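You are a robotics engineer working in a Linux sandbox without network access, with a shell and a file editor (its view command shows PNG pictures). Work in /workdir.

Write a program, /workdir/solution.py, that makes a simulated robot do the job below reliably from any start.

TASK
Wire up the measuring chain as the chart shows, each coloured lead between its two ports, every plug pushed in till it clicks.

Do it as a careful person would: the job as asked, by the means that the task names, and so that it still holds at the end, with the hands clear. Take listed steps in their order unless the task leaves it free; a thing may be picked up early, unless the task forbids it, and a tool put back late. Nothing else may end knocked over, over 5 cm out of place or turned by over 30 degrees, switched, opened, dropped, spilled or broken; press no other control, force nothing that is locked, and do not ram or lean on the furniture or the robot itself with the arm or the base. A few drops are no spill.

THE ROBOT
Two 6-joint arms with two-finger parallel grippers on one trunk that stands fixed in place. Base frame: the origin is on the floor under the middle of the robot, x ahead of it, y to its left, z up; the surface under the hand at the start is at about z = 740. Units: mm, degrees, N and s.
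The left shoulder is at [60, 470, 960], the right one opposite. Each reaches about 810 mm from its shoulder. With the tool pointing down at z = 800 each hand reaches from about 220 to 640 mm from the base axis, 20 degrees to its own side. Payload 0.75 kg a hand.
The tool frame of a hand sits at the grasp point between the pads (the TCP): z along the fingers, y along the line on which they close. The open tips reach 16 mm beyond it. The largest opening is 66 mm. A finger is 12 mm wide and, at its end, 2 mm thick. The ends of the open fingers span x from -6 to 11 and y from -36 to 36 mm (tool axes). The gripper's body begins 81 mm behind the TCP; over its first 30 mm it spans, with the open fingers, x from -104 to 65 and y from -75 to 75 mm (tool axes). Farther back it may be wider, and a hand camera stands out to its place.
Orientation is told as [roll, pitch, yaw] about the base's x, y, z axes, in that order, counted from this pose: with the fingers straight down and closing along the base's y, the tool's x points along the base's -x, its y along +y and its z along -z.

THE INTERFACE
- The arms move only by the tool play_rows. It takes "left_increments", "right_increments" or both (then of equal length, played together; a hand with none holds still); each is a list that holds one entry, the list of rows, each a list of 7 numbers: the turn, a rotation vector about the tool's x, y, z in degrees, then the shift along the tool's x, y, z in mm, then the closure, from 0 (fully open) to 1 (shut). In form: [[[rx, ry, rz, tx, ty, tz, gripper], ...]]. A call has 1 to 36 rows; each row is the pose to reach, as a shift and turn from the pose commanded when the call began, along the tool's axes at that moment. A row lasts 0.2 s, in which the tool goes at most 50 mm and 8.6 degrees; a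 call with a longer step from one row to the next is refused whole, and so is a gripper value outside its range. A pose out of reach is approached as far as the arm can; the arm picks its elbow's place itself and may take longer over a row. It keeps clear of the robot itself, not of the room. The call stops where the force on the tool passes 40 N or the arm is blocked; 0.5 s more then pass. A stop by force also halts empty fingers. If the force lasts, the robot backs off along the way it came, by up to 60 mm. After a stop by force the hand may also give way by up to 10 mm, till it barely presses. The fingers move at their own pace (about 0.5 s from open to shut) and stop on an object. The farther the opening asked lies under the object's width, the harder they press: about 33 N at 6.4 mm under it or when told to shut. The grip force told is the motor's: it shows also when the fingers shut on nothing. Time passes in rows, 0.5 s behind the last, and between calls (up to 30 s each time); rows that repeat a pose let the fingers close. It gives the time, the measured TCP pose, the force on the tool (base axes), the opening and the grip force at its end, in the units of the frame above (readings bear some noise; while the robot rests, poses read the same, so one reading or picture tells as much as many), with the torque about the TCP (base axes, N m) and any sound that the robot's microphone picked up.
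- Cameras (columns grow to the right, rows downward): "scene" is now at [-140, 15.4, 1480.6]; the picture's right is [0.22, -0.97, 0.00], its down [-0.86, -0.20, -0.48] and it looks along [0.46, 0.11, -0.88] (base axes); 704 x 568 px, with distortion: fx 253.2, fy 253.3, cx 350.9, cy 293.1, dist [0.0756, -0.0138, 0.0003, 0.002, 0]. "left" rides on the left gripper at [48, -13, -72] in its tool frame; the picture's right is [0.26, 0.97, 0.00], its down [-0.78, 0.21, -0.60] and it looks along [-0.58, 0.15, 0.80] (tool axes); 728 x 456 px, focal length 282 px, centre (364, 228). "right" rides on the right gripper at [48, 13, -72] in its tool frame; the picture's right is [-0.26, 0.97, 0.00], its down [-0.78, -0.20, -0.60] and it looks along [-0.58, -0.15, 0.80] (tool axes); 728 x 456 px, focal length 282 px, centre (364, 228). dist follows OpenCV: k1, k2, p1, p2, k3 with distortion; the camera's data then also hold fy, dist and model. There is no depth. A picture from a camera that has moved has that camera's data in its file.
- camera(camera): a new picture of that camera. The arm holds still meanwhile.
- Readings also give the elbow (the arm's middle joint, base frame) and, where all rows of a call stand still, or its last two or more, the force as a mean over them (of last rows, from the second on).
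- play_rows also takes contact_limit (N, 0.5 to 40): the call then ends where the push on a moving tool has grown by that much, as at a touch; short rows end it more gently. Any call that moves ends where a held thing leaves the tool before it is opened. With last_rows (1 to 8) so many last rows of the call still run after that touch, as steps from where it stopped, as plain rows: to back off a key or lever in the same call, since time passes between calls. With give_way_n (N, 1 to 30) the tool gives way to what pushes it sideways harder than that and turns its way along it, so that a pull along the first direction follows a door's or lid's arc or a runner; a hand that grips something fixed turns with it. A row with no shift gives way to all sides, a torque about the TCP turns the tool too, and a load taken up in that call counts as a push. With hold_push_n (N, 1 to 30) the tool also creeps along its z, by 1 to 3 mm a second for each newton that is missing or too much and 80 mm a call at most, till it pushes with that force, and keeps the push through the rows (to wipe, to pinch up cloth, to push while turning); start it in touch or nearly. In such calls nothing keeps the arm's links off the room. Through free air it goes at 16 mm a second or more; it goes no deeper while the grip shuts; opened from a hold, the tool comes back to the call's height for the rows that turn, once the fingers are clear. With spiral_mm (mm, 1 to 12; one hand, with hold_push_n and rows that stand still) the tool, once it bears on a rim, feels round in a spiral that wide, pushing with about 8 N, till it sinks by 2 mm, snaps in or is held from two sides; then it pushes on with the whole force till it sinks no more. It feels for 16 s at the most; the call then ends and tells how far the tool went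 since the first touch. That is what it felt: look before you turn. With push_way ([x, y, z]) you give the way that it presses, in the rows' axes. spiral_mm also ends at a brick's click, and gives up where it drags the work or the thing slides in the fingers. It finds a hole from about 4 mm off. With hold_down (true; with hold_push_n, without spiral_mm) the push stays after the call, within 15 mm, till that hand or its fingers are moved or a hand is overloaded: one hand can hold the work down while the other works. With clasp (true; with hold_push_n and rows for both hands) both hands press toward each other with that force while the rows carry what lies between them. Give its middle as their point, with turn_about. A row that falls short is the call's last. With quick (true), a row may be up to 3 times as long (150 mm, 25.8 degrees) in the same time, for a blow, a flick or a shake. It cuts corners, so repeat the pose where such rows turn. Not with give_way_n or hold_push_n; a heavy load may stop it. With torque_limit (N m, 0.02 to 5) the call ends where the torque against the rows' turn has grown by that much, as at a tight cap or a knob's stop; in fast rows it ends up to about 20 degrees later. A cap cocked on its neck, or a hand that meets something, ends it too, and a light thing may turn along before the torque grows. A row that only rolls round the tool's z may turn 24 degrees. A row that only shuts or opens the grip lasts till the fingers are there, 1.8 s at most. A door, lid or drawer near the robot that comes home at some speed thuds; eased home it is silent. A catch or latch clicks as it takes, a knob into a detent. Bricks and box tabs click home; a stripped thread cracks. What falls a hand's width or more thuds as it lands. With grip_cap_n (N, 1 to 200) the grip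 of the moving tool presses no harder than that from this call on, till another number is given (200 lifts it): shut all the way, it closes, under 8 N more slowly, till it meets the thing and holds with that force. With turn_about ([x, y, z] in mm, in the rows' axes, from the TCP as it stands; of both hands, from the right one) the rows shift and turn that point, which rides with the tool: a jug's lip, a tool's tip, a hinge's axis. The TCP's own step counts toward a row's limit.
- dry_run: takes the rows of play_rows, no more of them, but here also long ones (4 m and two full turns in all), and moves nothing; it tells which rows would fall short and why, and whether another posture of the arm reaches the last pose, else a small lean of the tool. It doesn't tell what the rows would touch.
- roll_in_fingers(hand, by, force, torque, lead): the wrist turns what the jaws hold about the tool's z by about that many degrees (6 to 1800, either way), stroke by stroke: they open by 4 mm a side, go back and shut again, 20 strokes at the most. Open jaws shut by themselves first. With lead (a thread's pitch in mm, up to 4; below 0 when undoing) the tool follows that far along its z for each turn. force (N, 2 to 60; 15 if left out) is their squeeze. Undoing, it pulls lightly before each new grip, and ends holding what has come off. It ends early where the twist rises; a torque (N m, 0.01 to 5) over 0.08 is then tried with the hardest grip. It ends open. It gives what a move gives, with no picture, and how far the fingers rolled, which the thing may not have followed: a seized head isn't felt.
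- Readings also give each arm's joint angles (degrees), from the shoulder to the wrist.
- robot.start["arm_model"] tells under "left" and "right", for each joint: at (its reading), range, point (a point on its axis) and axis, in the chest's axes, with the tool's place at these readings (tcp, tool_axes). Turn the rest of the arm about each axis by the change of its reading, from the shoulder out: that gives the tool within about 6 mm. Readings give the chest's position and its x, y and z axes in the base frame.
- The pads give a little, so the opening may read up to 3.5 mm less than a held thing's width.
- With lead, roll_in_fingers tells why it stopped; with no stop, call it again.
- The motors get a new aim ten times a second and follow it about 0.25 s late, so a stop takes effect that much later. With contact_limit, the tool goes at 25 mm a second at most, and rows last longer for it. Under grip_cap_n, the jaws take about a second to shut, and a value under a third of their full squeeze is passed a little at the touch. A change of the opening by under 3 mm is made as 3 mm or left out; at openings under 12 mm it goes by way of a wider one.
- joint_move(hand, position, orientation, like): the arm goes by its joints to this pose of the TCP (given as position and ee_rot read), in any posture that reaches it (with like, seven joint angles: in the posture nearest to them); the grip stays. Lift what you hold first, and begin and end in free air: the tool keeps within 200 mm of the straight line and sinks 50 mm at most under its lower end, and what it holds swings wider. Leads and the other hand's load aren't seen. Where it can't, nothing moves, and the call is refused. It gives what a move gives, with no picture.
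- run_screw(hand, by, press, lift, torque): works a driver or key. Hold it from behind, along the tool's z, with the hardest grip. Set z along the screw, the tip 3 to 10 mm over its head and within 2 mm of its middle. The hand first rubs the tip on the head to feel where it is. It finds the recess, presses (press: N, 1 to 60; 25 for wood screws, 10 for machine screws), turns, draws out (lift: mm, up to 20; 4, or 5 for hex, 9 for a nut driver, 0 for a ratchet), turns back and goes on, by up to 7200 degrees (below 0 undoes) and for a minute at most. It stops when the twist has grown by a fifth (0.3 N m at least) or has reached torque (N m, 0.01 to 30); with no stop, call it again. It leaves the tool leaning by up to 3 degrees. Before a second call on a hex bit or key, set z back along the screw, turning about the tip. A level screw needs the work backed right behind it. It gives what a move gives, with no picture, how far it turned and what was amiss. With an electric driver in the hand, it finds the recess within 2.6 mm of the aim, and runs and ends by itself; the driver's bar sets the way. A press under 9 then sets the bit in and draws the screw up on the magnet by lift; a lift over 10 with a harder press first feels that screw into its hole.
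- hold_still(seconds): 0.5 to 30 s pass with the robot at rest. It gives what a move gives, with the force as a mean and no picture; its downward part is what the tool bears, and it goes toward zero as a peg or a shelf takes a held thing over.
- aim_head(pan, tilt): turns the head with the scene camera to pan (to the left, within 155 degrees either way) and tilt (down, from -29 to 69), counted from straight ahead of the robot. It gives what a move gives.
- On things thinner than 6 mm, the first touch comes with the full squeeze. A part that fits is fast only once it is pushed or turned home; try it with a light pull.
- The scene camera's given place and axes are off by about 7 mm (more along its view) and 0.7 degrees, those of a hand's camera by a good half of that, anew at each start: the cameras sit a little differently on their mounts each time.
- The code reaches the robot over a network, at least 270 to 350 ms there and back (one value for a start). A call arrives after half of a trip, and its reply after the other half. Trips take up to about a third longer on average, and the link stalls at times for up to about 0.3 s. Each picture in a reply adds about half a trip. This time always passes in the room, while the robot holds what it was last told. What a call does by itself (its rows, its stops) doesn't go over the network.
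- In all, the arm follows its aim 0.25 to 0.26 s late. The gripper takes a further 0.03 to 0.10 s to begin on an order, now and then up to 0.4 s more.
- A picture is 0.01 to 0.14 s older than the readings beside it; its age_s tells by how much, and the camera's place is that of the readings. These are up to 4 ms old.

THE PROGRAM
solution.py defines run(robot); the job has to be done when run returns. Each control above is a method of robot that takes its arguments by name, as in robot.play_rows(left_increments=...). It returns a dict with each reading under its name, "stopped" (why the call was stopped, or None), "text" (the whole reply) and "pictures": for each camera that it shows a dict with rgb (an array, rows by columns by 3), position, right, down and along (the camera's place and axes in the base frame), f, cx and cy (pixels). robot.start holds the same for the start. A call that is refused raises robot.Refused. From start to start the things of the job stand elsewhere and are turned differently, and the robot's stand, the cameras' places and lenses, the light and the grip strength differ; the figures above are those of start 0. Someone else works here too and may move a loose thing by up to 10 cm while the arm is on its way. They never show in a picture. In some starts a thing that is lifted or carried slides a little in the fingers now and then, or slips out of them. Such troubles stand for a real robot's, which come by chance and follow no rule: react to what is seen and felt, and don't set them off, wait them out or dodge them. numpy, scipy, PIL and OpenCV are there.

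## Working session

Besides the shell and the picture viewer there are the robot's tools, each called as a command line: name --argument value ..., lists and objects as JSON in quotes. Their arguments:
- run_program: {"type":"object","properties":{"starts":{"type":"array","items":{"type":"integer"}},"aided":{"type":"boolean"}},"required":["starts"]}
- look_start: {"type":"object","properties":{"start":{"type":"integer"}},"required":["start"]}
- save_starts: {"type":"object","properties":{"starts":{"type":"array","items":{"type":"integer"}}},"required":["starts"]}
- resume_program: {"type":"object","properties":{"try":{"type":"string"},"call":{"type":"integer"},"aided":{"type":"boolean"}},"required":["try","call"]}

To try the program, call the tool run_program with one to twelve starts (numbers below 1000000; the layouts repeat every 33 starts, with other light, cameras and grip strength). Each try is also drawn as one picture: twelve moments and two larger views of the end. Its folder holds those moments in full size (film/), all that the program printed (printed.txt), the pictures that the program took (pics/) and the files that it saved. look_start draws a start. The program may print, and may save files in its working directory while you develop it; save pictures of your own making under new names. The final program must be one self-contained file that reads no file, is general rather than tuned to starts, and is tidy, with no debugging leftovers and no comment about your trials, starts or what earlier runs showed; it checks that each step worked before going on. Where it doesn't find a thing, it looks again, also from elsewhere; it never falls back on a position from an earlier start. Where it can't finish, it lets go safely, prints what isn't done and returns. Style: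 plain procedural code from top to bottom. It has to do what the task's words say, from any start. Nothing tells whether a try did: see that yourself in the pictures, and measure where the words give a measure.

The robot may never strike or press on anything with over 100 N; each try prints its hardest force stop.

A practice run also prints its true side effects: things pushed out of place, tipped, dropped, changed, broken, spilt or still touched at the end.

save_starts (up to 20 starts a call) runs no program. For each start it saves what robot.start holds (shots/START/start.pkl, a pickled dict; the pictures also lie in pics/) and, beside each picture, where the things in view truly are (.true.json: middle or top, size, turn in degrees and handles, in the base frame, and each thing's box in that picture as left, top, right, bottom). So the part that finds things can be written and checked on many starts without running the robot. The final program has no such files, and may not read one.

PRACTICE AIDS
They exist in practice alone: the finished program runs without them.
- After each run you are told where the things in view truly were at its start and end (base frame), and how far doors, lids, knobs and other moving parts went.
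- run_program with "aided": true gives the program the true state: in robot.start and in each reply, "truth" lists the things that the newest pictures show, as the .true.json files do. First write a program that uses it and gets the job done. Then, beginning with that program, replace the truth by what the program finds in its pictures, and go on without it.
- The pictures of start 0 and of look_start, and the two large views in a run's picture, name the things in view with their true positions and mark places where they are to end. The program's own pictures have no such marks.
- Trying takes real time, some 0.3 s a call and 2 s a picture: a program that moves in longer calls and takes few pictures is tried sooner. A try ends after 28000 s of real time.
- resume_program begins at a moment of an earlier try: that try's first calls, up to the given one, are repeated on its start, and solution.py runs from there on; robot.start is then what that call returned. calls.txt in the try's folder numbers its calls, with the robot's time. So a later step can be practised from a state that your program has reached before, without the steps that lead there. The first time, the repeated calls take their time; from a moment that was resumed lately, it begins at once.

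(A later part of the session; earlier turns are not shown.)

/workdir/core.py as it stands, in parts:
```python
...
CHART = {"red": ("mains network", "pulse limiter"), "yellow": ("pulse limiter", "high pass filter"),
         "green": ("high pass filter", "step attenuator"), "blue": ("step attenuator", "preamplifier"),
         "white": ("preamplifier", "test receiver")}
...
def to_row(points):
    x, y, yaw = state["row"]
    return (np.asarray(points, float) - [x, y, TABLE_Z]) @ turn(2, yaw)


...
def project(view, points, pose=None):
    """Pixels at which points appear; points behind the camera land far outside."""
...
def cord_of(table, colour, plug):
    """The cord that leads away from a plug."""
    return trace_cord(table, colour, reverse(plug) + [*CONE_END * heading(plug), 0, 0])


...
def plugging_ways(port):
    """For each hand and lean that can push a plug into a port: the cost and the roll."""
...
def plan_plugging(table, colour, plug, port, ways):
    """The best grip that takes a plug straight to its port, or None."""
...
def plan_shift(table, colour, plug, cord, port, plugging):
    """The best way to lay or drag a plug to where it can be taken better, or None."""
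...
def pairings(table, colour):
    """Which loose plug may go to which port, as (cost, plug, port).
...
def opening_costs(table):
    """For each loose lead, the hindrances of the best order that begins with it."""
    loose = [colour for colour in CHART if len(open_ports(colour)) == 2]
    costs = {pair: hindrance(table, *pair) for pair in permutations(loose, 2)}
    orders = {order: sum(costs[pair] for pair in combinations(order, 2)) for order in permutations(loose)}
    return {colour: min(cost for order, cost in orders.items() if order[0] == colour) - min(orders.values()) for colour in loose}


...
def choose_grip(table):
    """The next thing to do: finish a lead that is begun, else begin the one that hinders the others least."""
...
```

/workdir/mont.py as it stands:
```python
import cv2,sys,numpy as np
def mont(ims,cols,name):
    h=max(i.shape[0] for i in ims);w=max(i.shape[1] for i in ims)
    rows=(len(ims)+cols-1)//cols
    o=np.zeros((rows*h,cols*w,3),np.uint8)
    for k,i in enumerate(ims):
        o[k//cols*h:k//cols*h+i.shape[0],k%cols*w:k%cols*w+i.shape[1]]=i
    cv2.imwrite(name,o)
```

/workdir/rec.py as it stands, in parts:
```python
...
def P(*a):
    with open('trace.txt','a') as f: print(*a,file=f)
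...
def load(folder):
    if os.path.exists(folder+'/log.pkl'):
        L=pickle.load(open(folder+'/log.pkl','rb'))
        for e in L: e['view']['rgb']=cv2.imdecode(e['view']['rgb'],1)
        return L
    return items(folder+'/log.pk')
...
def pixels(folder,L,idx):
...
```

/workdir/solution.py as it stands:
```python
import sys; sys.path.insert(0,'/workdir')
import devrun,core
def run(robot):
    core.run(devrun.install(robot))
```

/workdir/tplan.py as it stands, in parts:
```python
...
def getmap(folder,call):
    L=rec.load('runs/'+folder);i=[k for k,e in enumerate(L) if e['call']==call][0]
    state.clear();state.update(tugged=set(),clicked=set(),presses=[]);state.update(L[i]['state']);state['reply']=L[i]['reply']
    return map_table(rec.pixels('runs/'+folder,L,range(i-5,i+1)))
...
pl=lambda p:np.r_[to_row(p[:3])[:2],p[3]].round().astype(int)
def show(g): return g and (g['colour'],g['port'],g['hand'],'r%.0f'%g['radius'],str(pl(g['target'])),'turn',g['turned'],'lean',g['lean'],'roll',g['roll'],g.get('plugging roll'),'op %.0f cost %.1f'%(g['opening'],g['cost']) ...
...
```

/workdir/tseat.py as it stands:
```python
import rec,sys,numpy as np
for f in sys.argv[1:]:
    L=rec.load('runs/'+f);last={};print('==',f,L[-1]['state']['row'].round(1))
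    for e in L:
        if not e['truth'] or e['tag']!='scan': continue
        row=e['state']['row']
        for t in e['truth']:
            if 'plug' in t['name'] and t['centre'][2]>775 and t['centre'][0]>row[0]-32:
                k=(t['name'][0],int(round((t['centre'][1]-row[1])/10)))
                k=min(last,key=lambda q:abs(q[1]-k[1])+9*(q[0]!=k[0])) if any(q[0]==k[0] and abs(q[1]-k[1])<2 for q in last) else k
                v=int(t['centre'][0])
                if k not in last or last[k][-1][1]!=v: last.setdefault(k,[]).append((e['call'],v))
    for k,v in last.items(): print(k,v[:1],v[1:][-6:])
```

run_program --starts '[1009,19,1018,1021,1016,990]' --aided true

```text
start 1009: the program ran to its end; ended at 946 s after 412 calls; force stops 0; side effects: none; picture: runs/031_start1009/film.png
truly, at the start (base frame, mm): red coaxial lead middle [444.0, 282.0, 743.0]; red coaxial plug middle [437.0, 408.0, 747.0], turned 16.0 degrees; red coaxial plug middle [481.0, 403.0, 747.0], turned 143.0 degrees; yellow coaxial lead middle [355.0, -344.0, 743.0]; yellow coaxial plug middle [352.0, -227.0, 747.0], turned 44.0 degrees; yellow coaxial plug middle [395.0, -240.0, 747.0], turned 159.0 degrees; green coaxial lead middle [561.0, 190.0, 790.0]; green coaxial plug middle [460.0, 283.0, 748.0], turned 32.0 degrees; green coaxial plug middle [496.0, 308.0, 747.0], turned 39.0 degrees; blue coaxial lead middle [456.0, -132.0, 743.0]; blue coaxial plug middle [439.0, -19.0, 747.0], turned 55.0 degrees; blue coaxial plug middle [484.0, -21.0, 747.0], turned 163.0 degrees; white coaxial lead middle [468.0, -285.0, 744.0]; white coaxial plug middle [471.0, -156.0, 748.0], turned -93.0 degrees; white coaxial plug middle [508.0, -168.0, 747.0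], turned 150.0 degrees
truly, at the end (base frame, mm): red coaxial lead middle [439.0, 200.0, 765.0]; red coaxial plug middle [530.0, 289.0, 782.0], turned -72.0 degrees; red coaxial plug middle [529.0, 71.0, 781.0], turned 60.0 degrees; yellow coaxial lead middle [465.0, 143.0, 772.0]; yellow coaxial plug middle [529.0, 211.0, 781.0], turned -60.0 degrees; yellow coaxial plug middle [529.0, 10.0, 782.0], turned -95.0 degrees; green coaxial lead middle [554.0, 179.0, 792.0]; green coaxial plug middle [530.0, 149.0, 782.0], turned -89.0 degrees; green coaxial plug middle [497.0, 308.0, 748.0], turned -151.0 degrees; blue coaxial lead middle [431.0, -187.0, 767.0]; blue coaxial plug middle [529.0, -70.0, 782.0], turned 96.0 degrees; blue coaxial plug middle [530.0, -271.0, 782.0], turned 86.0 degrees; white coaxial lead middle [422.0, -221.0, 765.0]; white coaxial plug middle [530.0, -131.0, 782.0], turned 95.0 degrees; white coaxial plug middle [530.0, -348.0, 782.0], turned -94.0 degrees
Not done: the green lead is not clicked into the step attenuator's input.

start 19: the program ran to its end; ended at 908 s after 406 calls; force stops 0; side effects: none; picture: runs/031_start19/film.png
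truly, at the start (base frame, mm): red coaxial lead middle [444.0, 281.0, 743.0]; red coaxial plug middle [437.0, 408.0, 747.0], turned 16.0 degrees; red coaxial plug middle [481.0, 403.0, 747.0], turned 143.0 degrees; yellow coaxial lead middle [355.0, -344.0, 743.0]; yellow coaxial plug middle [352.0, -227.0, 747.0], turned 44.0 degrees; yellow coaxial plug middle [395.0, -240.0, 747.0], turned 159.0 degrees; green coaxial lead middle [561.0, 190.0, 790.0]; green coaxial plug middle [460.0, 283.0, 748.0], turned 32.0 degrees; green coaxial plug middle [497.0, 307.0, 747.0], turned 39.0 degrees; blue coaxial lead middle [456.0, -132.0, 743.0]; blue coaxial plug middle [439.0, -19.0, 747.0], turned 55.0 degrees; blue coaxial plug middle [484.0, -21.0, 747.0], turned 163.0 degrees; white coaxial lead middle [467.0, -285.0, 744.0]; white coaxial plug middle [471.0, -156.0, 748.0], turned -93.0 degrees; white coaxial plug middle [508.0, -168.0, 747.0], turned 150.0 degrees
truly, at the end (base frame, mm): red coaxial lead middle [439.0, 199.0, 769.0]; red coaxial plug middle [530.0, 289.0, 782.0], turned -59.0 degrees; red coaxial plug middle [529.0, 71.0, 781.0], turned 72.0 degrees; yellow coaxial lead middle [465.0, 142.0, 774.0]; yellow coaxial plug middle [530.0, 211.0, 781.0], turned -51.0 degrees; yellow coaxial plug middle [529.0, 10.0, 782.0], turned -97.0 degrees; green coaxial lead middle [554.0, 180.0, 794.0]; green coaxial plug middle [530.0, 149.0, 782.0], turned 90.0 degrees; green coaxial plug middle [497.0, 308.0, 748.0], turned -151.0 degrees; blue coaxial lead middle [432.0, -187.0, 766.0]; blue coaxial plug middle [530.0, -70.0, 782.0], turned 88.0 degrees; blue coaxial plug middle [529.0, -272.0, 781.0], turned 82.0 degrees; white coaxial lead middle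 [422.0, -220.0, 764.0]; white coaxial plug middle [530.0, -131.0, 782.0], turned 94.0 degrees; white coaxial plug middle [529.0, -348.0, 782.0], turned -96.0 degrees
Not done: the green lead is not clicked into the step attenuator's input.

start 1018: the program ran to its end; ended at 1203 s after 511 calls; force stops 0; side effects: none; picture: runs/031_start1018/film.png
truly, at the start (base frame, mm): red coaxial lead middle [373.0, 92.0, 743.0]; red coaxial plug middle [345.0, 204.0, 747.0], turned 92.0 degrees; red coaxial plug middle [389.0, 205.0, 747.0], turned 16.0 degrees; yellow coaxial lead middle [318.0, -339.0, 743.0]; yellow coaxial plug middle [297.0, -226.0, 747.0], turned 30.0 degrees; yellow coaxial plug middle [341.0, -227.0, 747.0], turned 160.0 degrees; green coaxial lead middle [457.0, 13.0, 743.0]; green coaxial plug middle [454.0, 161.0, 747.0], turned -178.0 degrees; green coaxial plug middle [498.0, 168.0, 747.0], turned 25.0 degrees; blue coaxial lead middle [295.0, -82.0, 743.0]; blue coaxial plug middle [330.0, 27.0, 748.0], turned 47.0 degrees; blue coaxial plug middle [368.0, 6.0, 748.0], turned 8.0 degrees; white coaxial lead middle [505.0, -222.0, 743.0]; white coaxial plug middle [450.0, -115.0, 748.0], turned -169.0 degrees; white coaxial plug middle [489.0, -94.0, 747.0], turned 38.0 degrees
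truly, at the end (base frame, mm): red coaxial lead middle [422.0, 129.0, 762.0]; red coaxial plug middle [530.0, 238.0, 782.0], turned 86.0 degrees; red coaxial plug middle [530.0, 21.0, 782.0], turned -89.0 degrees; yellow coaxial lead middle [427.0, 60.0, 767.0]; yellow coaxial plug middle [530.0, 160.0, 782.0], turned 88.0 degrees; yellow coaxial plug middle [529.0, -41.0, 783.0], turned -97.0 degrees; green coaxial lead middle [489.0, -59.0, 768.0]; green coaxial plug middle [529.0, 99.0, 781.0], turned 99.0 degrees; green coaxial plug middle [530.0, -259.0, 782.0], turned 91.0 degrees; blue coaxial lead middle [428.0, -221.0, 766.0]; blue coaxial plug middle [529.0, -120.0, 782.0], turned -96.0 degrees; blue coaxial plug middle [529.0, -321.0, 782.0], turned -90.0 degrees; white coaxial lead middle [416.0, -283.0, 762.0]; white coaxial plug middle [530.0, -181.0, 782.0], turned -92.0 degrees; white coaxial plug middle [529.0, -399.0, 782.0], turned -91.0 degrees
All ten plugs have clicked home.

start 1021: the program ran to its end; ended at 1846 s after 777 calls; force stops 1, the hardest at 50 N; side effects: none; picture: runs/031_start1021/film.png
truly, at the start (base frame, mm): red coaxial lead middle [260.0, 103.0, 743.0]; red coaxial plug middle [212.0, 220.0, 747.0], turned 20.0 degrees; red coaxial plug middle [256.0, 220.0, 747.0], turned 19.0 degrees; yellow coaxial lead middle [241.0, -389.0, 743.0]; yellow coaxial plug middle [239.0, -275.0, 747.0], turned 21.0 degrees; yellow coaxial plug middle [283.0, -282.0, 747.0], turned 151.0 degrees; green coaxial lead middle [401.0, 75.0, 743.0]; green coaxial plug middle [345.0, 212.0, 747.0], turned -157.0 degrees; green coaxial plug middle [383.0, 235.0, 747.0], turned 49.0 degrees; blue coaxial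 lead middle [284.0, -106.0, 743.0]; blue coaxial plug middle [256.0, 5.0, 747.0], turned 131.0 degrees; blue coaxial plug middle [300.0, 7.0, 748.0], turned 105.0 degrees; white coaxial lead middle [402.0, -338.0, 743.0]; white coaxial plug middle [363.0, -218.0, 747.0], turned 180.0 degrees; white coaxial plug middle [407.0, -211.0, 747.0], turned 22.0 degrees
truly, at the end (base frame, mm): red coaxial lead middle [333.0, 41.0, 764.0]; red coaxial plug middle [430.0, 189.0, 782.0], turned 77.0 degrees; red coaxial plug middle [430.0, -29.0, 782.0], turned -89.0 degrees; yellow coaxial lead middle [330.0, 3.0, 762.0]; yellow coaxial plug middle [430.0, 111.0, 782.0], turned 89.0 degrees; yellow coaxial plug middle [429.0, -92.0, 782.0], turned 84.0 degrees; green coaxial lead middle [334.0, -98.0, 769.0]; green coaxial plug middle [430.0, 49.0, 782.0], turned -91.0 degrees; green coaxial plug middle [429.0, -309.0, 783.0], turned -109.0 degrees; blue coaxial lead middle [340.0, -288.0, 769.0]; blue coaxial plug middle [430.0, -170.0, 782.0], turned -88.0 degrees; blue coaxial plug middle [429.0, -371.0, 782.0], turned -92.0 degrees; white coaxial lead middle [371.0, -351.0, 773.0]; white coaxial plug middle [429.0, -231.0, 781.0], turned 90.0 degrees; white coaxial plug middle [429.0, -450.0, 783.0], turned -96.0 degrees
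All ten plugs have clicked home.

start 1016: the program ran to its end; ended at 1012 s after 450 calls; force stops 0; side effects: none; picture: runs/031_start1016/film.png
truly, at the start (base frame, mm): red coaxial lead middle [394.0, 238.0, 743.0]; red coaxial plug middle [390.0, 349.0, 747.0], turned 87.0 degrees; red coaxial plug middle [433.0, 361.0, 747.0], turned 38.0 degrees; yellow coaxial lead middle [281.0, -354.0, 743.0]; yellow coaxial plug middle [276.0, -240.0, 747.0], turned 21.0 degrees; yellow coaxial plug middle [320.0, -247.0, 748.0], turned 140.0 degrees; green coaxial lead middle [410.0, 34.0, 748.0]; green coaxial plug middle [402.0, 162.0, 747.0], turned 154.0 degrees; green coaxial plug middle [443.0, 148.0, 747.0], turned 142.0 degrees; blue coaxial lead middle [320.0, -170.0, 743.0]; blue coaxial plug middle [309.0, -63.0, 747.0], turned 12.0 degrees; blue coaxial plug middle [350.0, -80.0, 747.0], turned 0.0 degrees; white coaxial lead middle [453.0, -184.0, 743.0]; white coaxial plug middle [415.0, -64.0, 748.0], turned 164.0 degrees; white coaxial plug middle [458.0, -56.0, 748.0], turned 29.0 degrees; wiring chart middle [785.0, -102.0, 898.0], turned -94.0 degrees
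truly, at the end (base frame, mm): red coaxial lead middle [394.0, 153.0, 765.0]; red coaxial plug middle [479.0, 238.0, 782.0], turned 88.0 degrees; red coaxial plug middle [479.0, 22.0, 782.0], turned -88.0 degrees; yellow coaxial lead middle [378.0, 61.0, 763.0]; yellow coaxial plug middle [479.0, 160.0, 782.0], turned -85.0 degrees; yellow coaxial plug middle [479.0, -40.0, 783.0], turned 93.0 degrees; green coaxial lead middle [473.0, -61.0, 784.0]; green coaxial plug middle [480.0, 99.0, 782.0], turned -90.0 degrees; green coaxial plug middle [480.0, -259.0, 782.0], turned 89.0 degrees; blue coaxial lead middle [383.0, -228.0, 760.0]; blue coaxial plug middle [480.0, -119.0, 782.0], turned -86.0 degrees; blue coaxial plug middle [480.0, -321.0, 782.0], turned -75.0 degrees; white coaxial lead middle [433.0, -297.0, 791.0]; white coaxial plug middle [480.0, -181.0, 782.0], turned 88.0 degrees; white coaxial plug middle [479.0, -399.0, 782.0], turned -97.0 degrees
All ten plugs have clicked home.

start 990: the program ran to its end; ended at 1863 s after 809 calls; force stops 0; side effects: none; picture: runs/031_start990/film.png
truly, at the start (base frame, mm): red coaxial lead middle [231.0, 223.0, 743.0]; red coaxial plug middle [236.0, 349.0, 747.0], turned 98.0 degrees; yellow coaxial lead middle [303.0, -257.0, 743.0]; yellow coaxial plug middle [247.0, -156.0, 747.0], turned 48.0 degrees; yellow coaxial plug middle [290.0, -144.0, 747.0], turned -174.0 degrees; green coaxial lead middle [397.0, 210.0, 743.0]; green coaxial plug middle [374.0, 365.0, 747.0], turned 169.0 degrees; green coaxial plug middle [418.0, 367.0, 747.0], turned 83.0 degrees; blue coaxial lead middle [267.0, -16.0, 743.0]; blue coaxial plug middle [240.0, 95.0, 747.0], turned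 129.0 degrees; blue coaxial plug middle [284.0, 97.0, 747.0], turned 152.0 degrees; white coaxial lead middle [399.0, -216.0, 743.0]; white coaxial plug middle [354.0, -99.0, 747.0], turned 160.0 degrees; white coaxial plug middle [390.0, -90.0, 747.0], turned 35.0 degrees; wiring chart middle [685.0, 26.0, 898.0], turned -84.0 degrees
truly, at the end (base frame, mm): red coaxial lead middle [337.0, 187.0, 769.0]; red coaxial plug middle [430.0, 339.0, 782.0], turned 90.0 degrees; red coaxial plug middle [430.0, 121.0, 782.0], turned -90.0 degrees; yellow coaxial lead middle [329.0, 159.0, 761.0]; yellow coaxial plug middle [430.0, 261.0, 782.0], turned 90.0 degrees; yellow coaxial plug middle [430.0, 59.0, 782.0], turned -89.0 degrees; green coaxial lead middle [345.0, 36.0, 782.0]; green coaxial plug middle [430.0, 199.0, 782.0], turned 91.0 degrees; green coaxial plug middle [430.0, -158.0, 782.0], turned -92.0 degrees; blue coaxial lead middle [328.0, -121.0, 764.0]; blue coaxial plug middle [430.0, -19.0, 782.0], turned -89.0 degrees; blue coaxial plug middle [430.0, -221.0, 782.0], turned -91.0 degrees; white coaxial lead middle [316.0, -191.0, 763.0]; white coaxial plug middle [430.0, -81.0, 782.0], turned -88.0 degrees; white coaxial plug middle [429.0, -299.0, 783.0], turned -105.0 degrees
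All ten plugs have clicked home.
```

```bash
cd /workdir && cp final_candidate.py solution.py; python3 tr.py 031_start1009 031_start1021 031_start990; grep "map" runs/031_start1009/trace.txt | cut -c1-220
```

```text
== 031_start1009
@70 y2 R P(-193,-203,80) l15 $2.6 >(-180,100,80) sh
@91 y2 L P(-177,98,53) l20 $0.6 p3 ok
@120 y5 L P(-160,42,282) l32 $1.1 p5 ok
@152 b9 R P(-62,3,88) l14 r-7 $1.5 p5 ok
@183 b6 R P(-135,-111,59) l14 $1.4 p4 ok
@213 w10 R P(-50,-160,48) l20 $1.2 p5 ok
@245 w7 R P(-26,-108,0) l26 $0.4 p4 ok
@275 r4 L P(-67,427,82) l32 r-7 $1.3 p5 ok
@307 r1 L P(-140,328,64) l26 $0.9 p5 ok
@339 g3 L P(-210,113,209) l26 $0.4 p5 ok
@372 None
@384 None
@396 None
@408 None

== 031_start1021
@70 b9 R P(-144,130,92) l32 $1.2 p4 ok
@101 b6 R P(-187,-39,81) l14 r7 $1.6 p4 ok
@133 r4 L P(-189,344,89) l32 r7 $1.5 p4 ok
@163 r1 L P(-226,311,83) t-25 l-30 r8 $4.8 >(-140,375,60) sh
@185 r1 L P(-135,344,67) l32 $0.6 p3 ok
@214 y2 R P(-201,-151,78) l26 r13 $3.3 p4 ok
@245 y5 R P(-123,51,297) l32 $0.2 p5 ok
@278 w10 R P(-35,-87,96) l26 r-13 $5.9 p5 ok
@312 w7 R P(-179,-75,123) l26 $0.8 p4 ok
@343 g8 L P(-60,359,121) t-25 l0 r-15 $6.9 >(-120,250,60) sh
@364 g8 R C(-119,225,457) l20 $5.0 36.9>(-120,-75,-80) UNSEEN w17.0! FAIL
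@381 g8 R C(-122,172,456) l0 $5.7 90.9>(-100,-25,100) w0.0! FAIL
@403 g8 L C(-123,224,445) l40 $6.2 36.9>(-120,-75,-80) w0.0! FAIL
@423 g8 R C(-120,174,454) l20 $6.9 90.9>(-140,-300,100) w0.0! FAIL
@445 g8 R C(-119,190,459) l20 $5.6 72.9>(-140,-75,120) w3.2 #454left FAIL
@468 g8 R P(-130,252,113) t25 l15 r-15 $5.3 >(-120,-75,-80) w0.0! FAIL
@489 g8 R C(-101,173,449) l20 $5.8 90.9>(-140,-125,100) w4.1 #497FORCE FAIL
@511 g8 R P(-116,177,112) l32 $4.0 p3 ok
@544 g3 L P(-223,288,58) t-25 l-30 $4.2 >(-140,275,60) sh
@566 g3 L P(-144,279,23) l26 $0.4 p5 ok
 p7X  pressed 1 [1, 3, 8] {2, 4, 5, 6, 7, 9, 10}
 p7X  pressed 2 [1, 2, 3, 8] {4, 5, 6, 7, 9, 10}
 p7X  pressed 4 [1, 2, 3, 4, 8] {5, 6, 7, 9, 10}
 p7X  pressed 5 [1, 2, 3, 4, 5, 8] {6, 7, 9, 10}
 p7X  pressed 6 [1, 2, 3, 4, 5, 6, 8] {7, 9, 10}
 p7X  pressed 7 [1, 2, 3, 4, 5, 6, 7, 8] {9, 10}
 p7X  pressed 9 [1, 2, 3, 4, 5, 6, 7, 8, 9] {10}
 p7X  pressed 10 [1, 2, 3, 4, 5, 6, 7, 8, 9, 10] set()

== 031_start990
@70 y2 R P(-196,-181,108) l15 $2.7 >(-80,0,40) sh
@91 y2 L P(-79,0,41) l32 $1.0 p4 ok
@121 y5 L P(-53,12,332) l26 $0.4 p5 ok
@152 w10 R P(-53,-114,103) l26 r-7 $2.0 p5 ok
@185 w7 R P(-111,-148,50) l14 $0.8 p4 ok
@215 r4 L P(-207,325,98) l32 r13 $1.9 p3 ok
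@244 r1 L C(-250,92,478) t-140 l-20 $13.3 216.9>(-200,250,100) w3.8 sh
@266 r1 L P(-230,212,93) t25 l15 r15 $4.8 >(-140,325,60) sh
@288 r1 L P(-137,322,67) l32 $1.1 p4 ok
@319 b9 R C(-141,59,820) l20 $4.9 36.9>(-100,-225,-80) w4.0 #330['heard: thud'] sh
@342 b9 R P(-77,-163,354) l32 $0.7 p4 ok
@372 b6 R P(-209,-39,93) l32 r13 $1.6 p4 ok
@402 g3 L P(-71,340,91) l30 r-8 $3.5 >(-120,425,100) UNSEEN w22.2! FAIL
@419 g3 L P(-71,340,91) l-30 r-8 $4.9 >(-120,425,100) sh
@441 g3 L P(-120,420,97) l32 $0.6 p4 ok
@471 g8 L C(-75,252,434) l0 $5.2 54.9>(-140,0,40) UNSEEN w16.8! FAIL
@488 g8 L C(-69,267,422) l20 $6.0 36.9>(-120,0,-20) w3.9 sh
@510 g8 L P(-203,124,207) l15 $2.6 >(-120,0,-20) UNSEEN w25.9! FAIL
@527 g8 L P(-203,124,208) l30 $3.8 >(-120,0,-20) UNSEEN w25.9! FAIL
@544 g8 L C(-139,152,563) l20 $5.0 36.9>(-120,0,-20) w3.4 #552blk FAIL
@566 g8 R P(-31,-6,321) t-25 l15 r15 $5.5 >(-80,-175,-40) sh
@587 g8 R P(-134,-136,257) l32 $2.0 p4 ok
 p7X  pressed 1 [1, 8] {2, 3, 4, 5, 6, 7, 9, 10}
 p7X  pressed 2 [1, 2, 8] {3, 4, 5, 6, 7, 9, 10}
 p7X  pressed 3 [1, 2, 3, 8] {4, 5, 6, 7, 9, 10}
 p7X  pressed 4 [1, 2, 3, 4, 8] {5, 6, 7, 9, 10}
 p7X  pressed 5 [1, 2, 3, 4, 5, 8] {6, 7, 9, 10}
 p7X  pressed 6 [1, 2, 3, 4, 5, 6, 8] {7, 9, 10}
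 p7X  pressed 7 [1, 2, 3, 4, 5, 6, 7, 8] {9, 10}
 p7X  pressed 9 [1, 2, 3, 4, 5, 6, 7, 8, 9] {10}
 p7X  pressed 10 [1, 2, 3, 4, 5, 6, 7, 8, 9, 10] set()

@70 t=167 map 2.3s r[-109  432   82]2.0 r[-65 428  82]2.0 y[-150 -215   81]2.0 y[-193 -203   80]1.9 g[-46 333 125]2.0 g[-82 309 123]1.9 b[-105    5   87]2.0 b[-62   3  87]2.0 w[ -37 -142   80]1.9 w[ -73 -131   82]1.8
@91 t=214 map 2.8s r[-109  432   83]2.0 r[-65 427  83]2.0 y[-177   98   53]2.0 y[-139 -150  323]2.0 g[-46 333 125]2.0 g[-82 308 123]1.9 b[-105    5   87]2.0 b[-61   3  88]2.0 w[ -37 -142   78]2.0 w[ -74 -131   82]1.9
@120 t=280 map 2.8s r[-109  432   83]2.0 r[-65 427  83]2.0 y[-160   42  282]2.0 y[-34 242  -1]1.5 g[-46 333 125]2.0 g[-83 308 126]1.9 b[-106    5   87]2.0 b[-61   3  88]2.0 w[ -37 -142   79]2.0 w[ -74 -131   82]1.9
@152 t=357 map 1.8s r[-109  432   83]2.0 r[-65 428  82]2.0 g[-45 333 123]1.9 g[-81 308 123]1.9 b[-106    5   87]2.0 b[-62   3  88]2.0 w[ -37 -142   78]2.0 w[ -73 -130   82]1.8
@183 t=431 map 1.9s r[-109  432   83]2.0 r[-65 427  82]2.0 g[-46 333 125]2.0 g[-82 308 125]1.9 b[-135 -111   59]2.0 w[ -91 -139   50]2.0 w[ -49 -160   50]1.9
@213 t=499 map 1.5s r[-109  432   83]2.0 r[-65 427  82]2.0 g[-45 333 123]2.0 g[-82 307 125]1.9 w[ -82 -123   41]2.0 w[ -50 -160   48]1.9
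@245 t=574 map 1.2s r[-109  432   82]2.0 r[-65 427  82]2.0 g[-45 333 125]2.0 g[-82 308 125]1.9 w[ -26 -108    0]1.8
@275 t=639 map 1.1s r[-109  432   82]2.0 r[-67 427  82]2.0 g[-46 333 126]2.0 g[-82 308 125]1.9
@307 t=715 map 0.7s r[-140  328   64]2.0 g[-45 333 122]2.0 g[-205  115  208]1.3
@339 t=789 map 0.5s g[-210  113  209]1.9 g[-45 333 122]1.9
@372 t=872 map 0.5s g[-45 333 122]1.9
@384 t=894 map 0.5s g[-45 333 122]1.9 g[-31 185 149]1.3
@396 t=916 map 0.5s g[-45 334 122]1.8 g[-42 195 161]1.3
@408 t=937 map 0.4s g[-45 333 122]1.9 g[-31 182 151]1.4
```

View /workdir/runs/031_start1009/film.png

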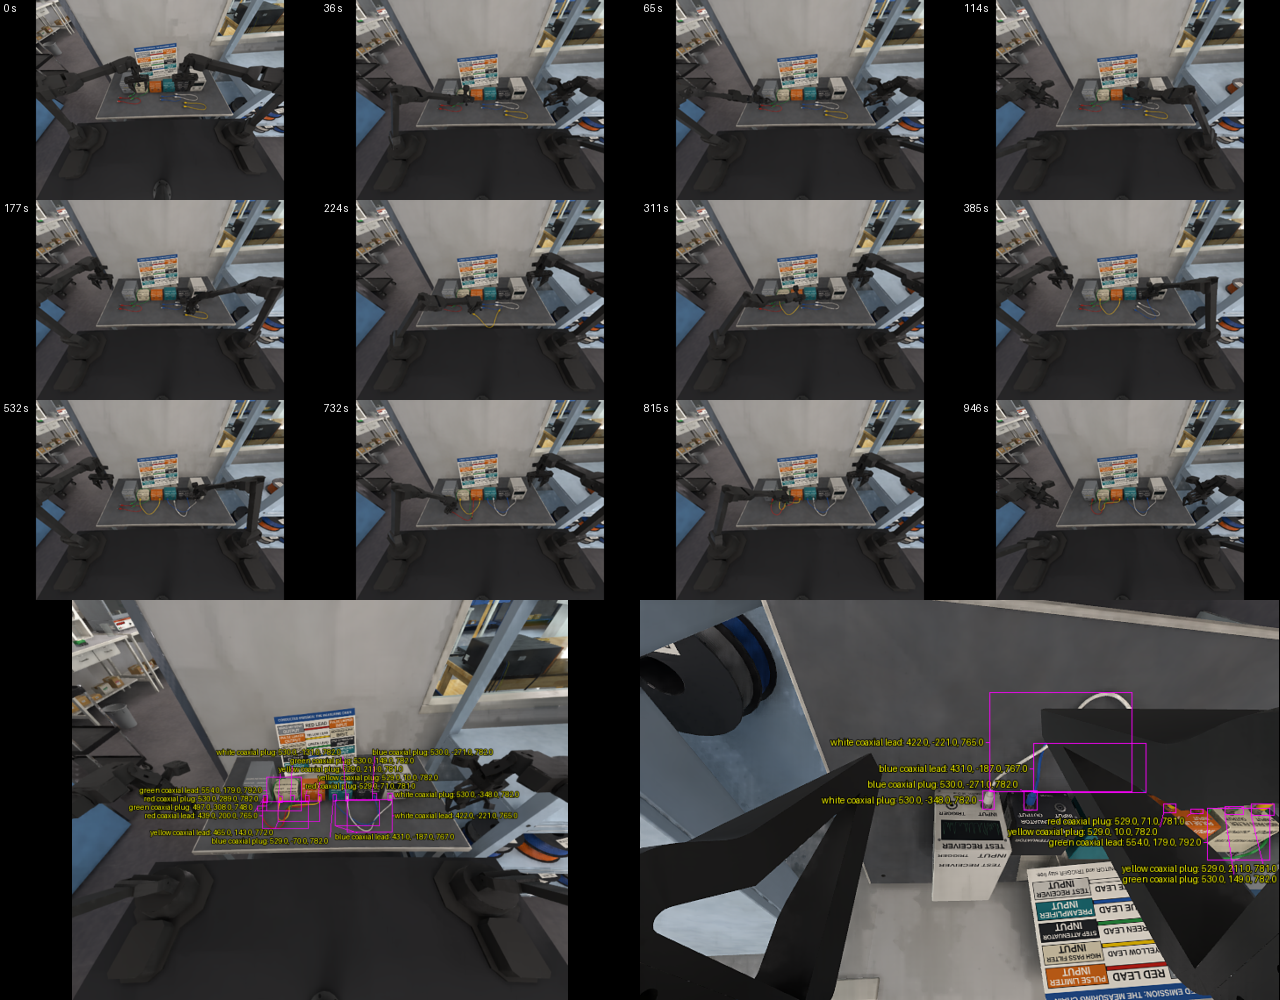

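```bash
cd /workdir && cat > /tmp/a.py <<'EOF'
import sys;sys.path.insert(0,'/workdir')
from tplan import *
ims=[]
for c in (70,339,372):
    tb=getmap('031_start1009',c)
    ims+=[np.ascontiguousarray(v['rgb'][::-1,::-1,::-1]) for v in tb['views'] if v['camera']=='left'][1:3]
mont(ims,2,'v/a.png')
tb=getmap('031_start1009',70);print(opening_costs(tb))
for cost,plug,port in pairings(tb,'green'):
    w=plugging_ways(port);cord=cord_of(tb,'green',plug);print(cost,pl(plug),port,len(cord),show(plan_plugging(tb,'green',plug,port,w)),show(plan_shift(tb,'green',plug,cord,port,w)))
EOF
python3 /tmp/a.py
```

```text
{'red': np.float64(3.454434029931966), 'yellow': np.float64(0.0), 'green': np.float64(1.3983859161592616), 'blue': np.float64(6.434178022026584), 'white': np.float64(12.173028251198609)}
12.0 [-82 309 123] 3 24 ('green', 3, 'left', 'r7', '[-82 309 123]', 'turn', 0, 'lean', 14, 'roll', -7, 0, 'op 20 cost 5.4', False) ('green', 3, 'left', 'r3', '[-46 246 471]', 'turn', -40, 'lean', 20, 'roll', 0, None, 'op 31 cost 6.3', (72.9, '[-180  175   60]'))
0.0 [-46 333 125] 8 6 None None
```

View /workdir/v/a.png

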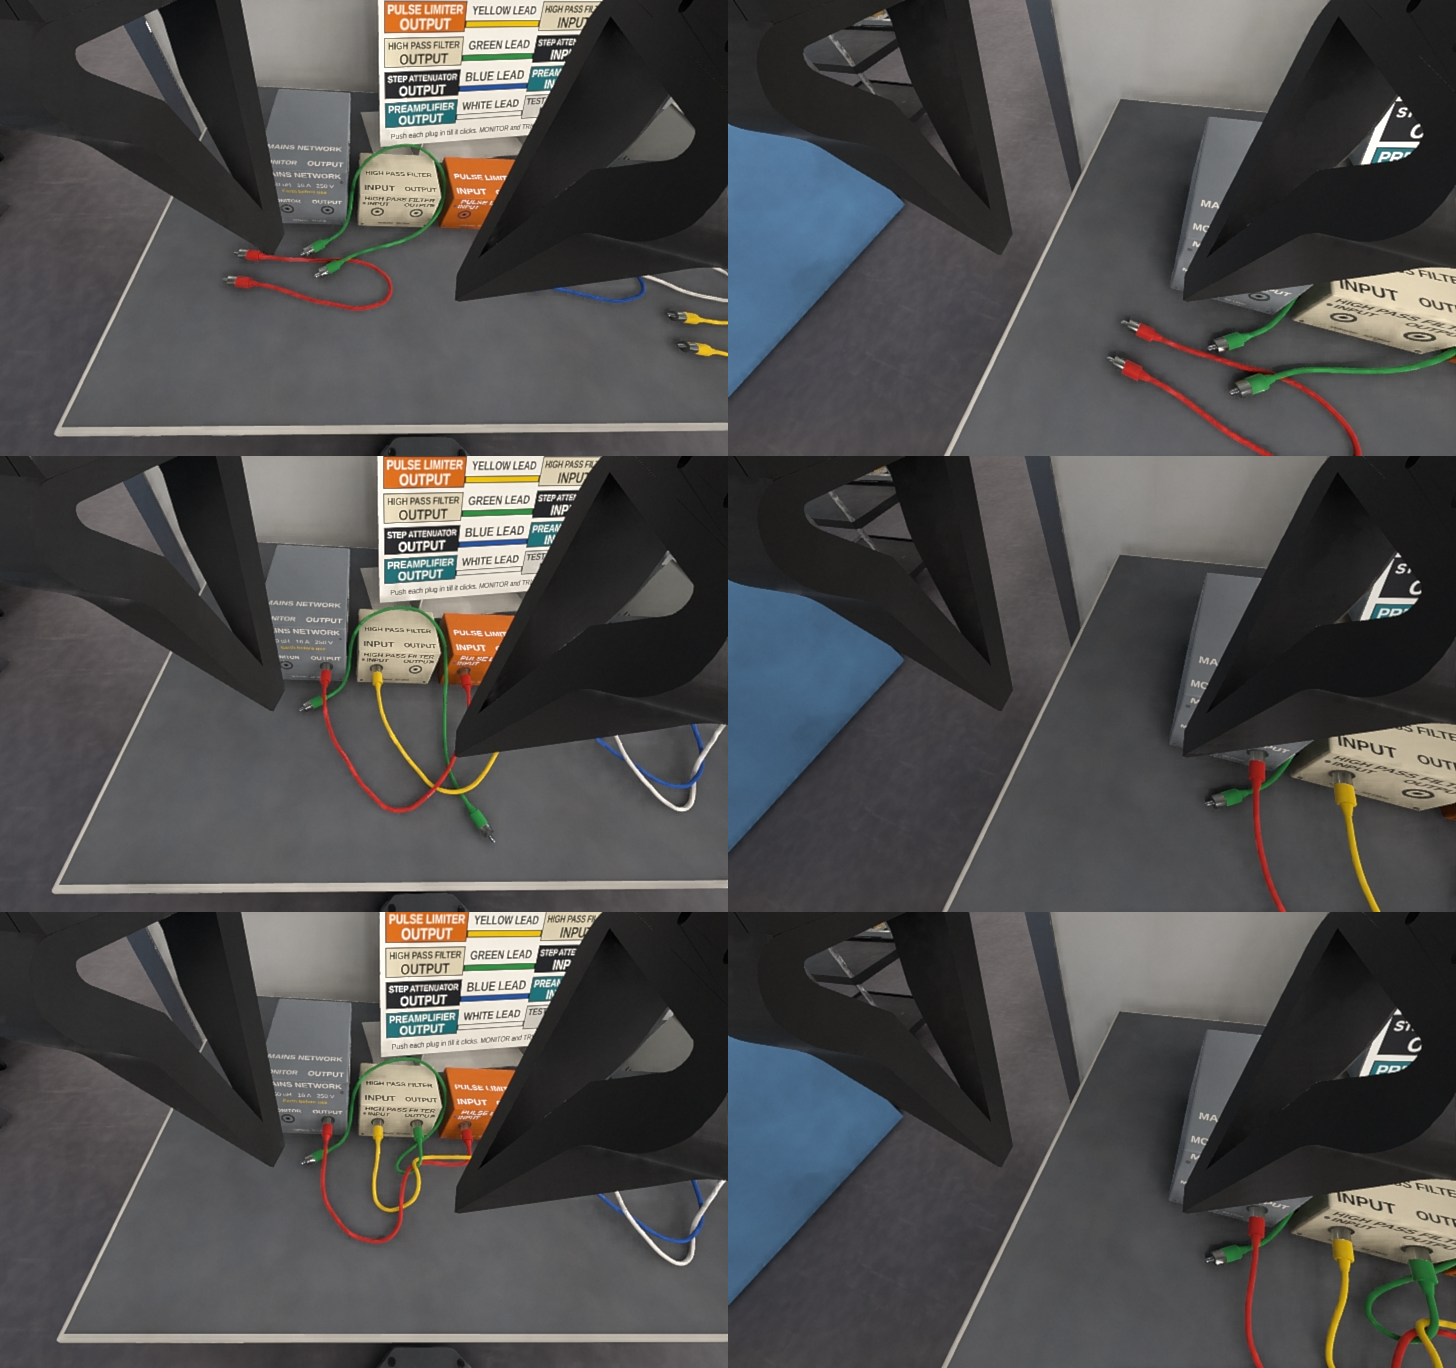

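```bash
cd /workdir && cat > tdrape.py <<'EOF'
import glob,os,re
from tplan import *
from multiprocessing import Pool
def one(f):
    try: tb=getmap(f,70)
    except Exception as e: return f,'no map'
    o=[]
    for c in CHART:
        T=[cord_of(tb,c,p) for _,p in tb['plugs'][c]]
        e=[(len(t),int(to_row(t[-1][:3])[0]) if t else None) for t in T]
        if any(x is None or x>-30 for n,x in e) or len(e)<2: o.append((c,e))
    return f,o
F={}
for f in sorted(glob.glob('runs/0[23]*_start*')):
    if os.path.exists(f+'/log.pk') and int(f[5:8])>=22: F[int(f.split('start')[1])%33]=f[5:]
with Pool(2) as P:
    for k,r in zip(sorted(F),P.map(one,[F[k] for k in sorted(F)])):print(k,*r)
EOF
OMP_NUM_THREADS=1 python3 tdrape.py; python3 - <<'EOF'
import json,glob
for s in range(33):
    T=json.load(open(glob.glob(f'/workdir/shots/{s}/pics/*scene.true.json')[0]))
    T=T if isinstance(T,list) else T.get('things',T)
    z=[(t.get('name'),t.get('middle')) for t in T if 'lead' in t.get('name','') and t['middle'][2]>750]
    if z:print(s,z)
EOF
```

```text
0 031_start990 [('green', [(97, -20), (97, -75)]), ('white', [(24, -11), (40, -5)])]
1 027_start1 []
2 027_start2 [('white', [(24, -13), (40, -5)])]
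3 027_start3 []
5 027_start5 []
6 027_start6 []
7 027_start7 []
8 028_start8 []
9 028_start9 [('blue', [(29, -5), (68, -78)])]
11 028_start11 []
12 028_start12 [('white', [(28, -16), (39, -6)])]
13 028_start13 []
14 028_start14 []
15 028_start15 []
16 028_start16 [('green', [(98, -25), (0, None)]), ('white', [(20, -6), (39, -10)])]
17 028_start17 [('green', [(24, -5), (58, -14)]), ('white', [(42, -6), (19, -6)])]
18 028_start18 []
19 031_start19 [('green', [(6, -10), (25, -15)])]
20 028_start20 [('white', [(31, -9), (28, -12)])]
21 028_start21 []
26 031_start1016 [('green', [(62, -5), (13, -23)]), ('white', [(22, -16), (42, -5)])]
28 031_start1018 [('white', [(39, -5), (20, -7)])]
31 031_start1021 [('green', [(52, -4), (34, -25)]), ('white', [(43, -5), (18, -3)])]Traceback (most recent call last):
  File "<stdin>", line 5, in <module>
KeyError: 'middle'
```

```bash
cd /workdir && cat > /tmp/a.py <<'EOF'
import sys;sys.path.insert(0,'/workdir')
from tplan import *
ims=[]
for f,calls in (('031_start990',(402,471,510)),('031_start1021',(364,381,403,423,468,489))):
    L=rec.load('runs/'+f)
    for c in calls:
        tb=getmap(f,c);g=choose_grip(tb);i=[k for k,e in enumerate(L) if e['call']==c][0]+1
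        v=rec.pixels('runs/'+f,L,[i])[0];im=v['rgb'][...,::-1].copy();p=project(v,g['target'][:3]).round().astype(int)
        cv2.circle(im,tuple(p.tolist()),4,(255,0,255),1)
        for z in (743,): cv2.circle(im,tuple(project(v,np.r_[g['target'][:2],z]).round().astype(int).tolist()),2,(255,255,0),-1)
        im=cv2.getRectSubPix(im,(240,200),tuple(map(float,p)));im=cv2.resize(im[::-1,::-1],None,fx=2,fy=2,interpolation=cv2.INTER_CUBIC);cv2.putText(im,'%s %d z%.0f p%.0f'%(f[9:],c,g['target'][2]-740,g['target'][4]),(4,18),0,.6,(0,255,255),1);ims.append(im)
        print(c,show(g),[t['middle'] for t in L[i]['truth'] if t['name']=='green coaxial plug'])
mont(ims,3,'v/a.png')
EOF
python3 /tmp/a.py
```

```text
Traceback (most recent call last):
  File "/tmp/a.py", line 12, in <module>
    print(c,show(g),[t['middle'] for t in L[i]['truth'] if t['name']=='green coaxial plug'])
                     ~^^^^^^^^^^
KeyError: 'middle'
```

View /workdir/v/a.png

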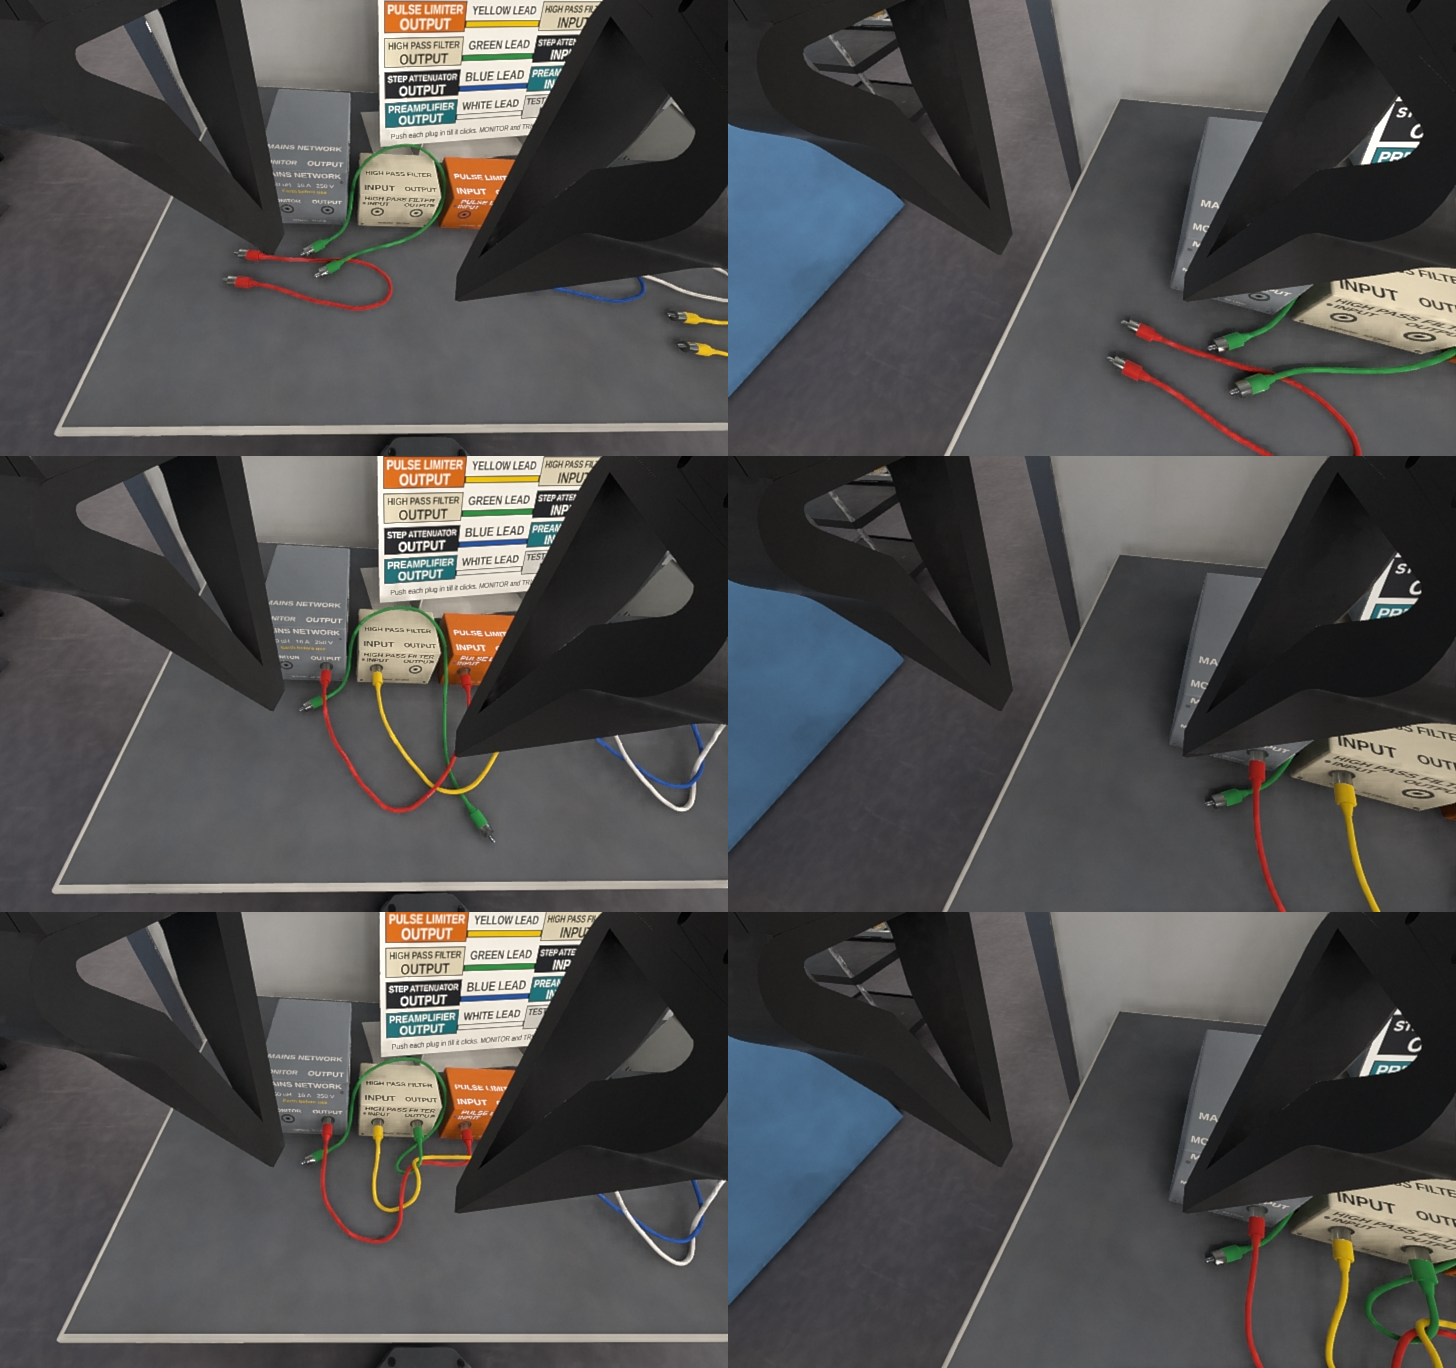

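```bash
cd /workdir && head -c 500 shots/19/pics/000_scene.true.json; echo; grep -n "middle" tseat.py | head -3; sed -i "s/\[t\['middle'\] for t in L\[i\]\['truth'\] if t\['name'\]=='green coaxial plug'\]/[[v for k,v in t.items() if 'middle' in k] for t in L[i]['truth'] if t['name']=='green coaxial plug']/" /tmp/a.py; python3 /tmp/a.py
```

```text
{"time_s": 0.0, "things": [{"name": "red coaxial lead", "centre": [444.0, 281.0, 743.0], "corners": [[453.0, 197.0, 742.0], [478.0, 380.0, 747.0], [435.0, 385.0, 747.0], [412.0, 203.0, 743.0]], "top_z": 747.0, "box": [239, 322, 299, 343]}, {"name": "red coaxial plug", "centre": [437.0, 408.0, 747.0], "size": [15.0, 15.0, 50.0], "yaw": 16.0, "tilt": 90, "foot_top_z": [740.0, 755.0], "box": [225, 330, 239, 335]}, {"name": "red coaxial plug", "centre": [481.0, 403.0, 747.0], "size": [15.0, 15.0, 50
402 ('green', 3, 'left', 'r7', '[-71 340  91]', 'turn', 0, 'lean', 30, 'roll', -8, None, 'op 22 cost 3.5', (None, '[-120  425  100]')) [[], []]
471 ('green', 8, 'left', 'r3', '[-75 252 434]', 'turn', 0, 'lean', 0, 'roll', 0, None, 'op 17 cost 5.2', (54.9, '[-140    0   40]')) [[], []]
510 ('green', 8, 'left', 'r7', '[-203  124  207]', 'turn', 0, 'lean', 15, 'roll', 0, None, 'op 26 cost 2.6', (None, '[-120    0  -20]')) [[], []]
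364 ('green', 8, 'right', 'r3', '[-119  225  457]', 'turn', 0, 'lean', 20, 'roll', 0, None, 'op 17 cost 5.0', (36.9, '[-120  -75  -80]')) [[], []]
381 ('green', 8, 'right', 'r3', '[-122  172  456]', 'turn', 0, 'lean', 0, 'roll', 0, None, 'op 17 cost 5.7', (90.9, '[-100  -25  100]')) [[], []]
403 ('green', 8, 'left', 'r3', '[-123  224  445]', 'turn', 0, 'lean', 40, 'roll', 0, None, 'op 17 cost 6.2', (36.9, '[-120  -75  -80]')) [[], []]
423 ('green', 8, 'right', 'r3', '[-120  174  454]', 'turn', 0, 'lean', 20, 'roll', 0, None, 'op 17 cost 6.9', (90.9, '[-140 -300  100]')) [[], []]
468 ('green', 8, 'right', 'r7', '[-130  252  113]', 'turn', 25, 'lean', 15, 'roll', -15, None, 'op 25 cost 5.3', (None, '[-120  -75  -80]')) [[], []]
489 ('green', 8, 'right', 'r3', '[-101  173  449]', 'turn', 0, 'lean', 20, 'roll', 0, None, 'op 17 cost 5.8', (90.9, '[-140 -125  100]')) [[], []]
```

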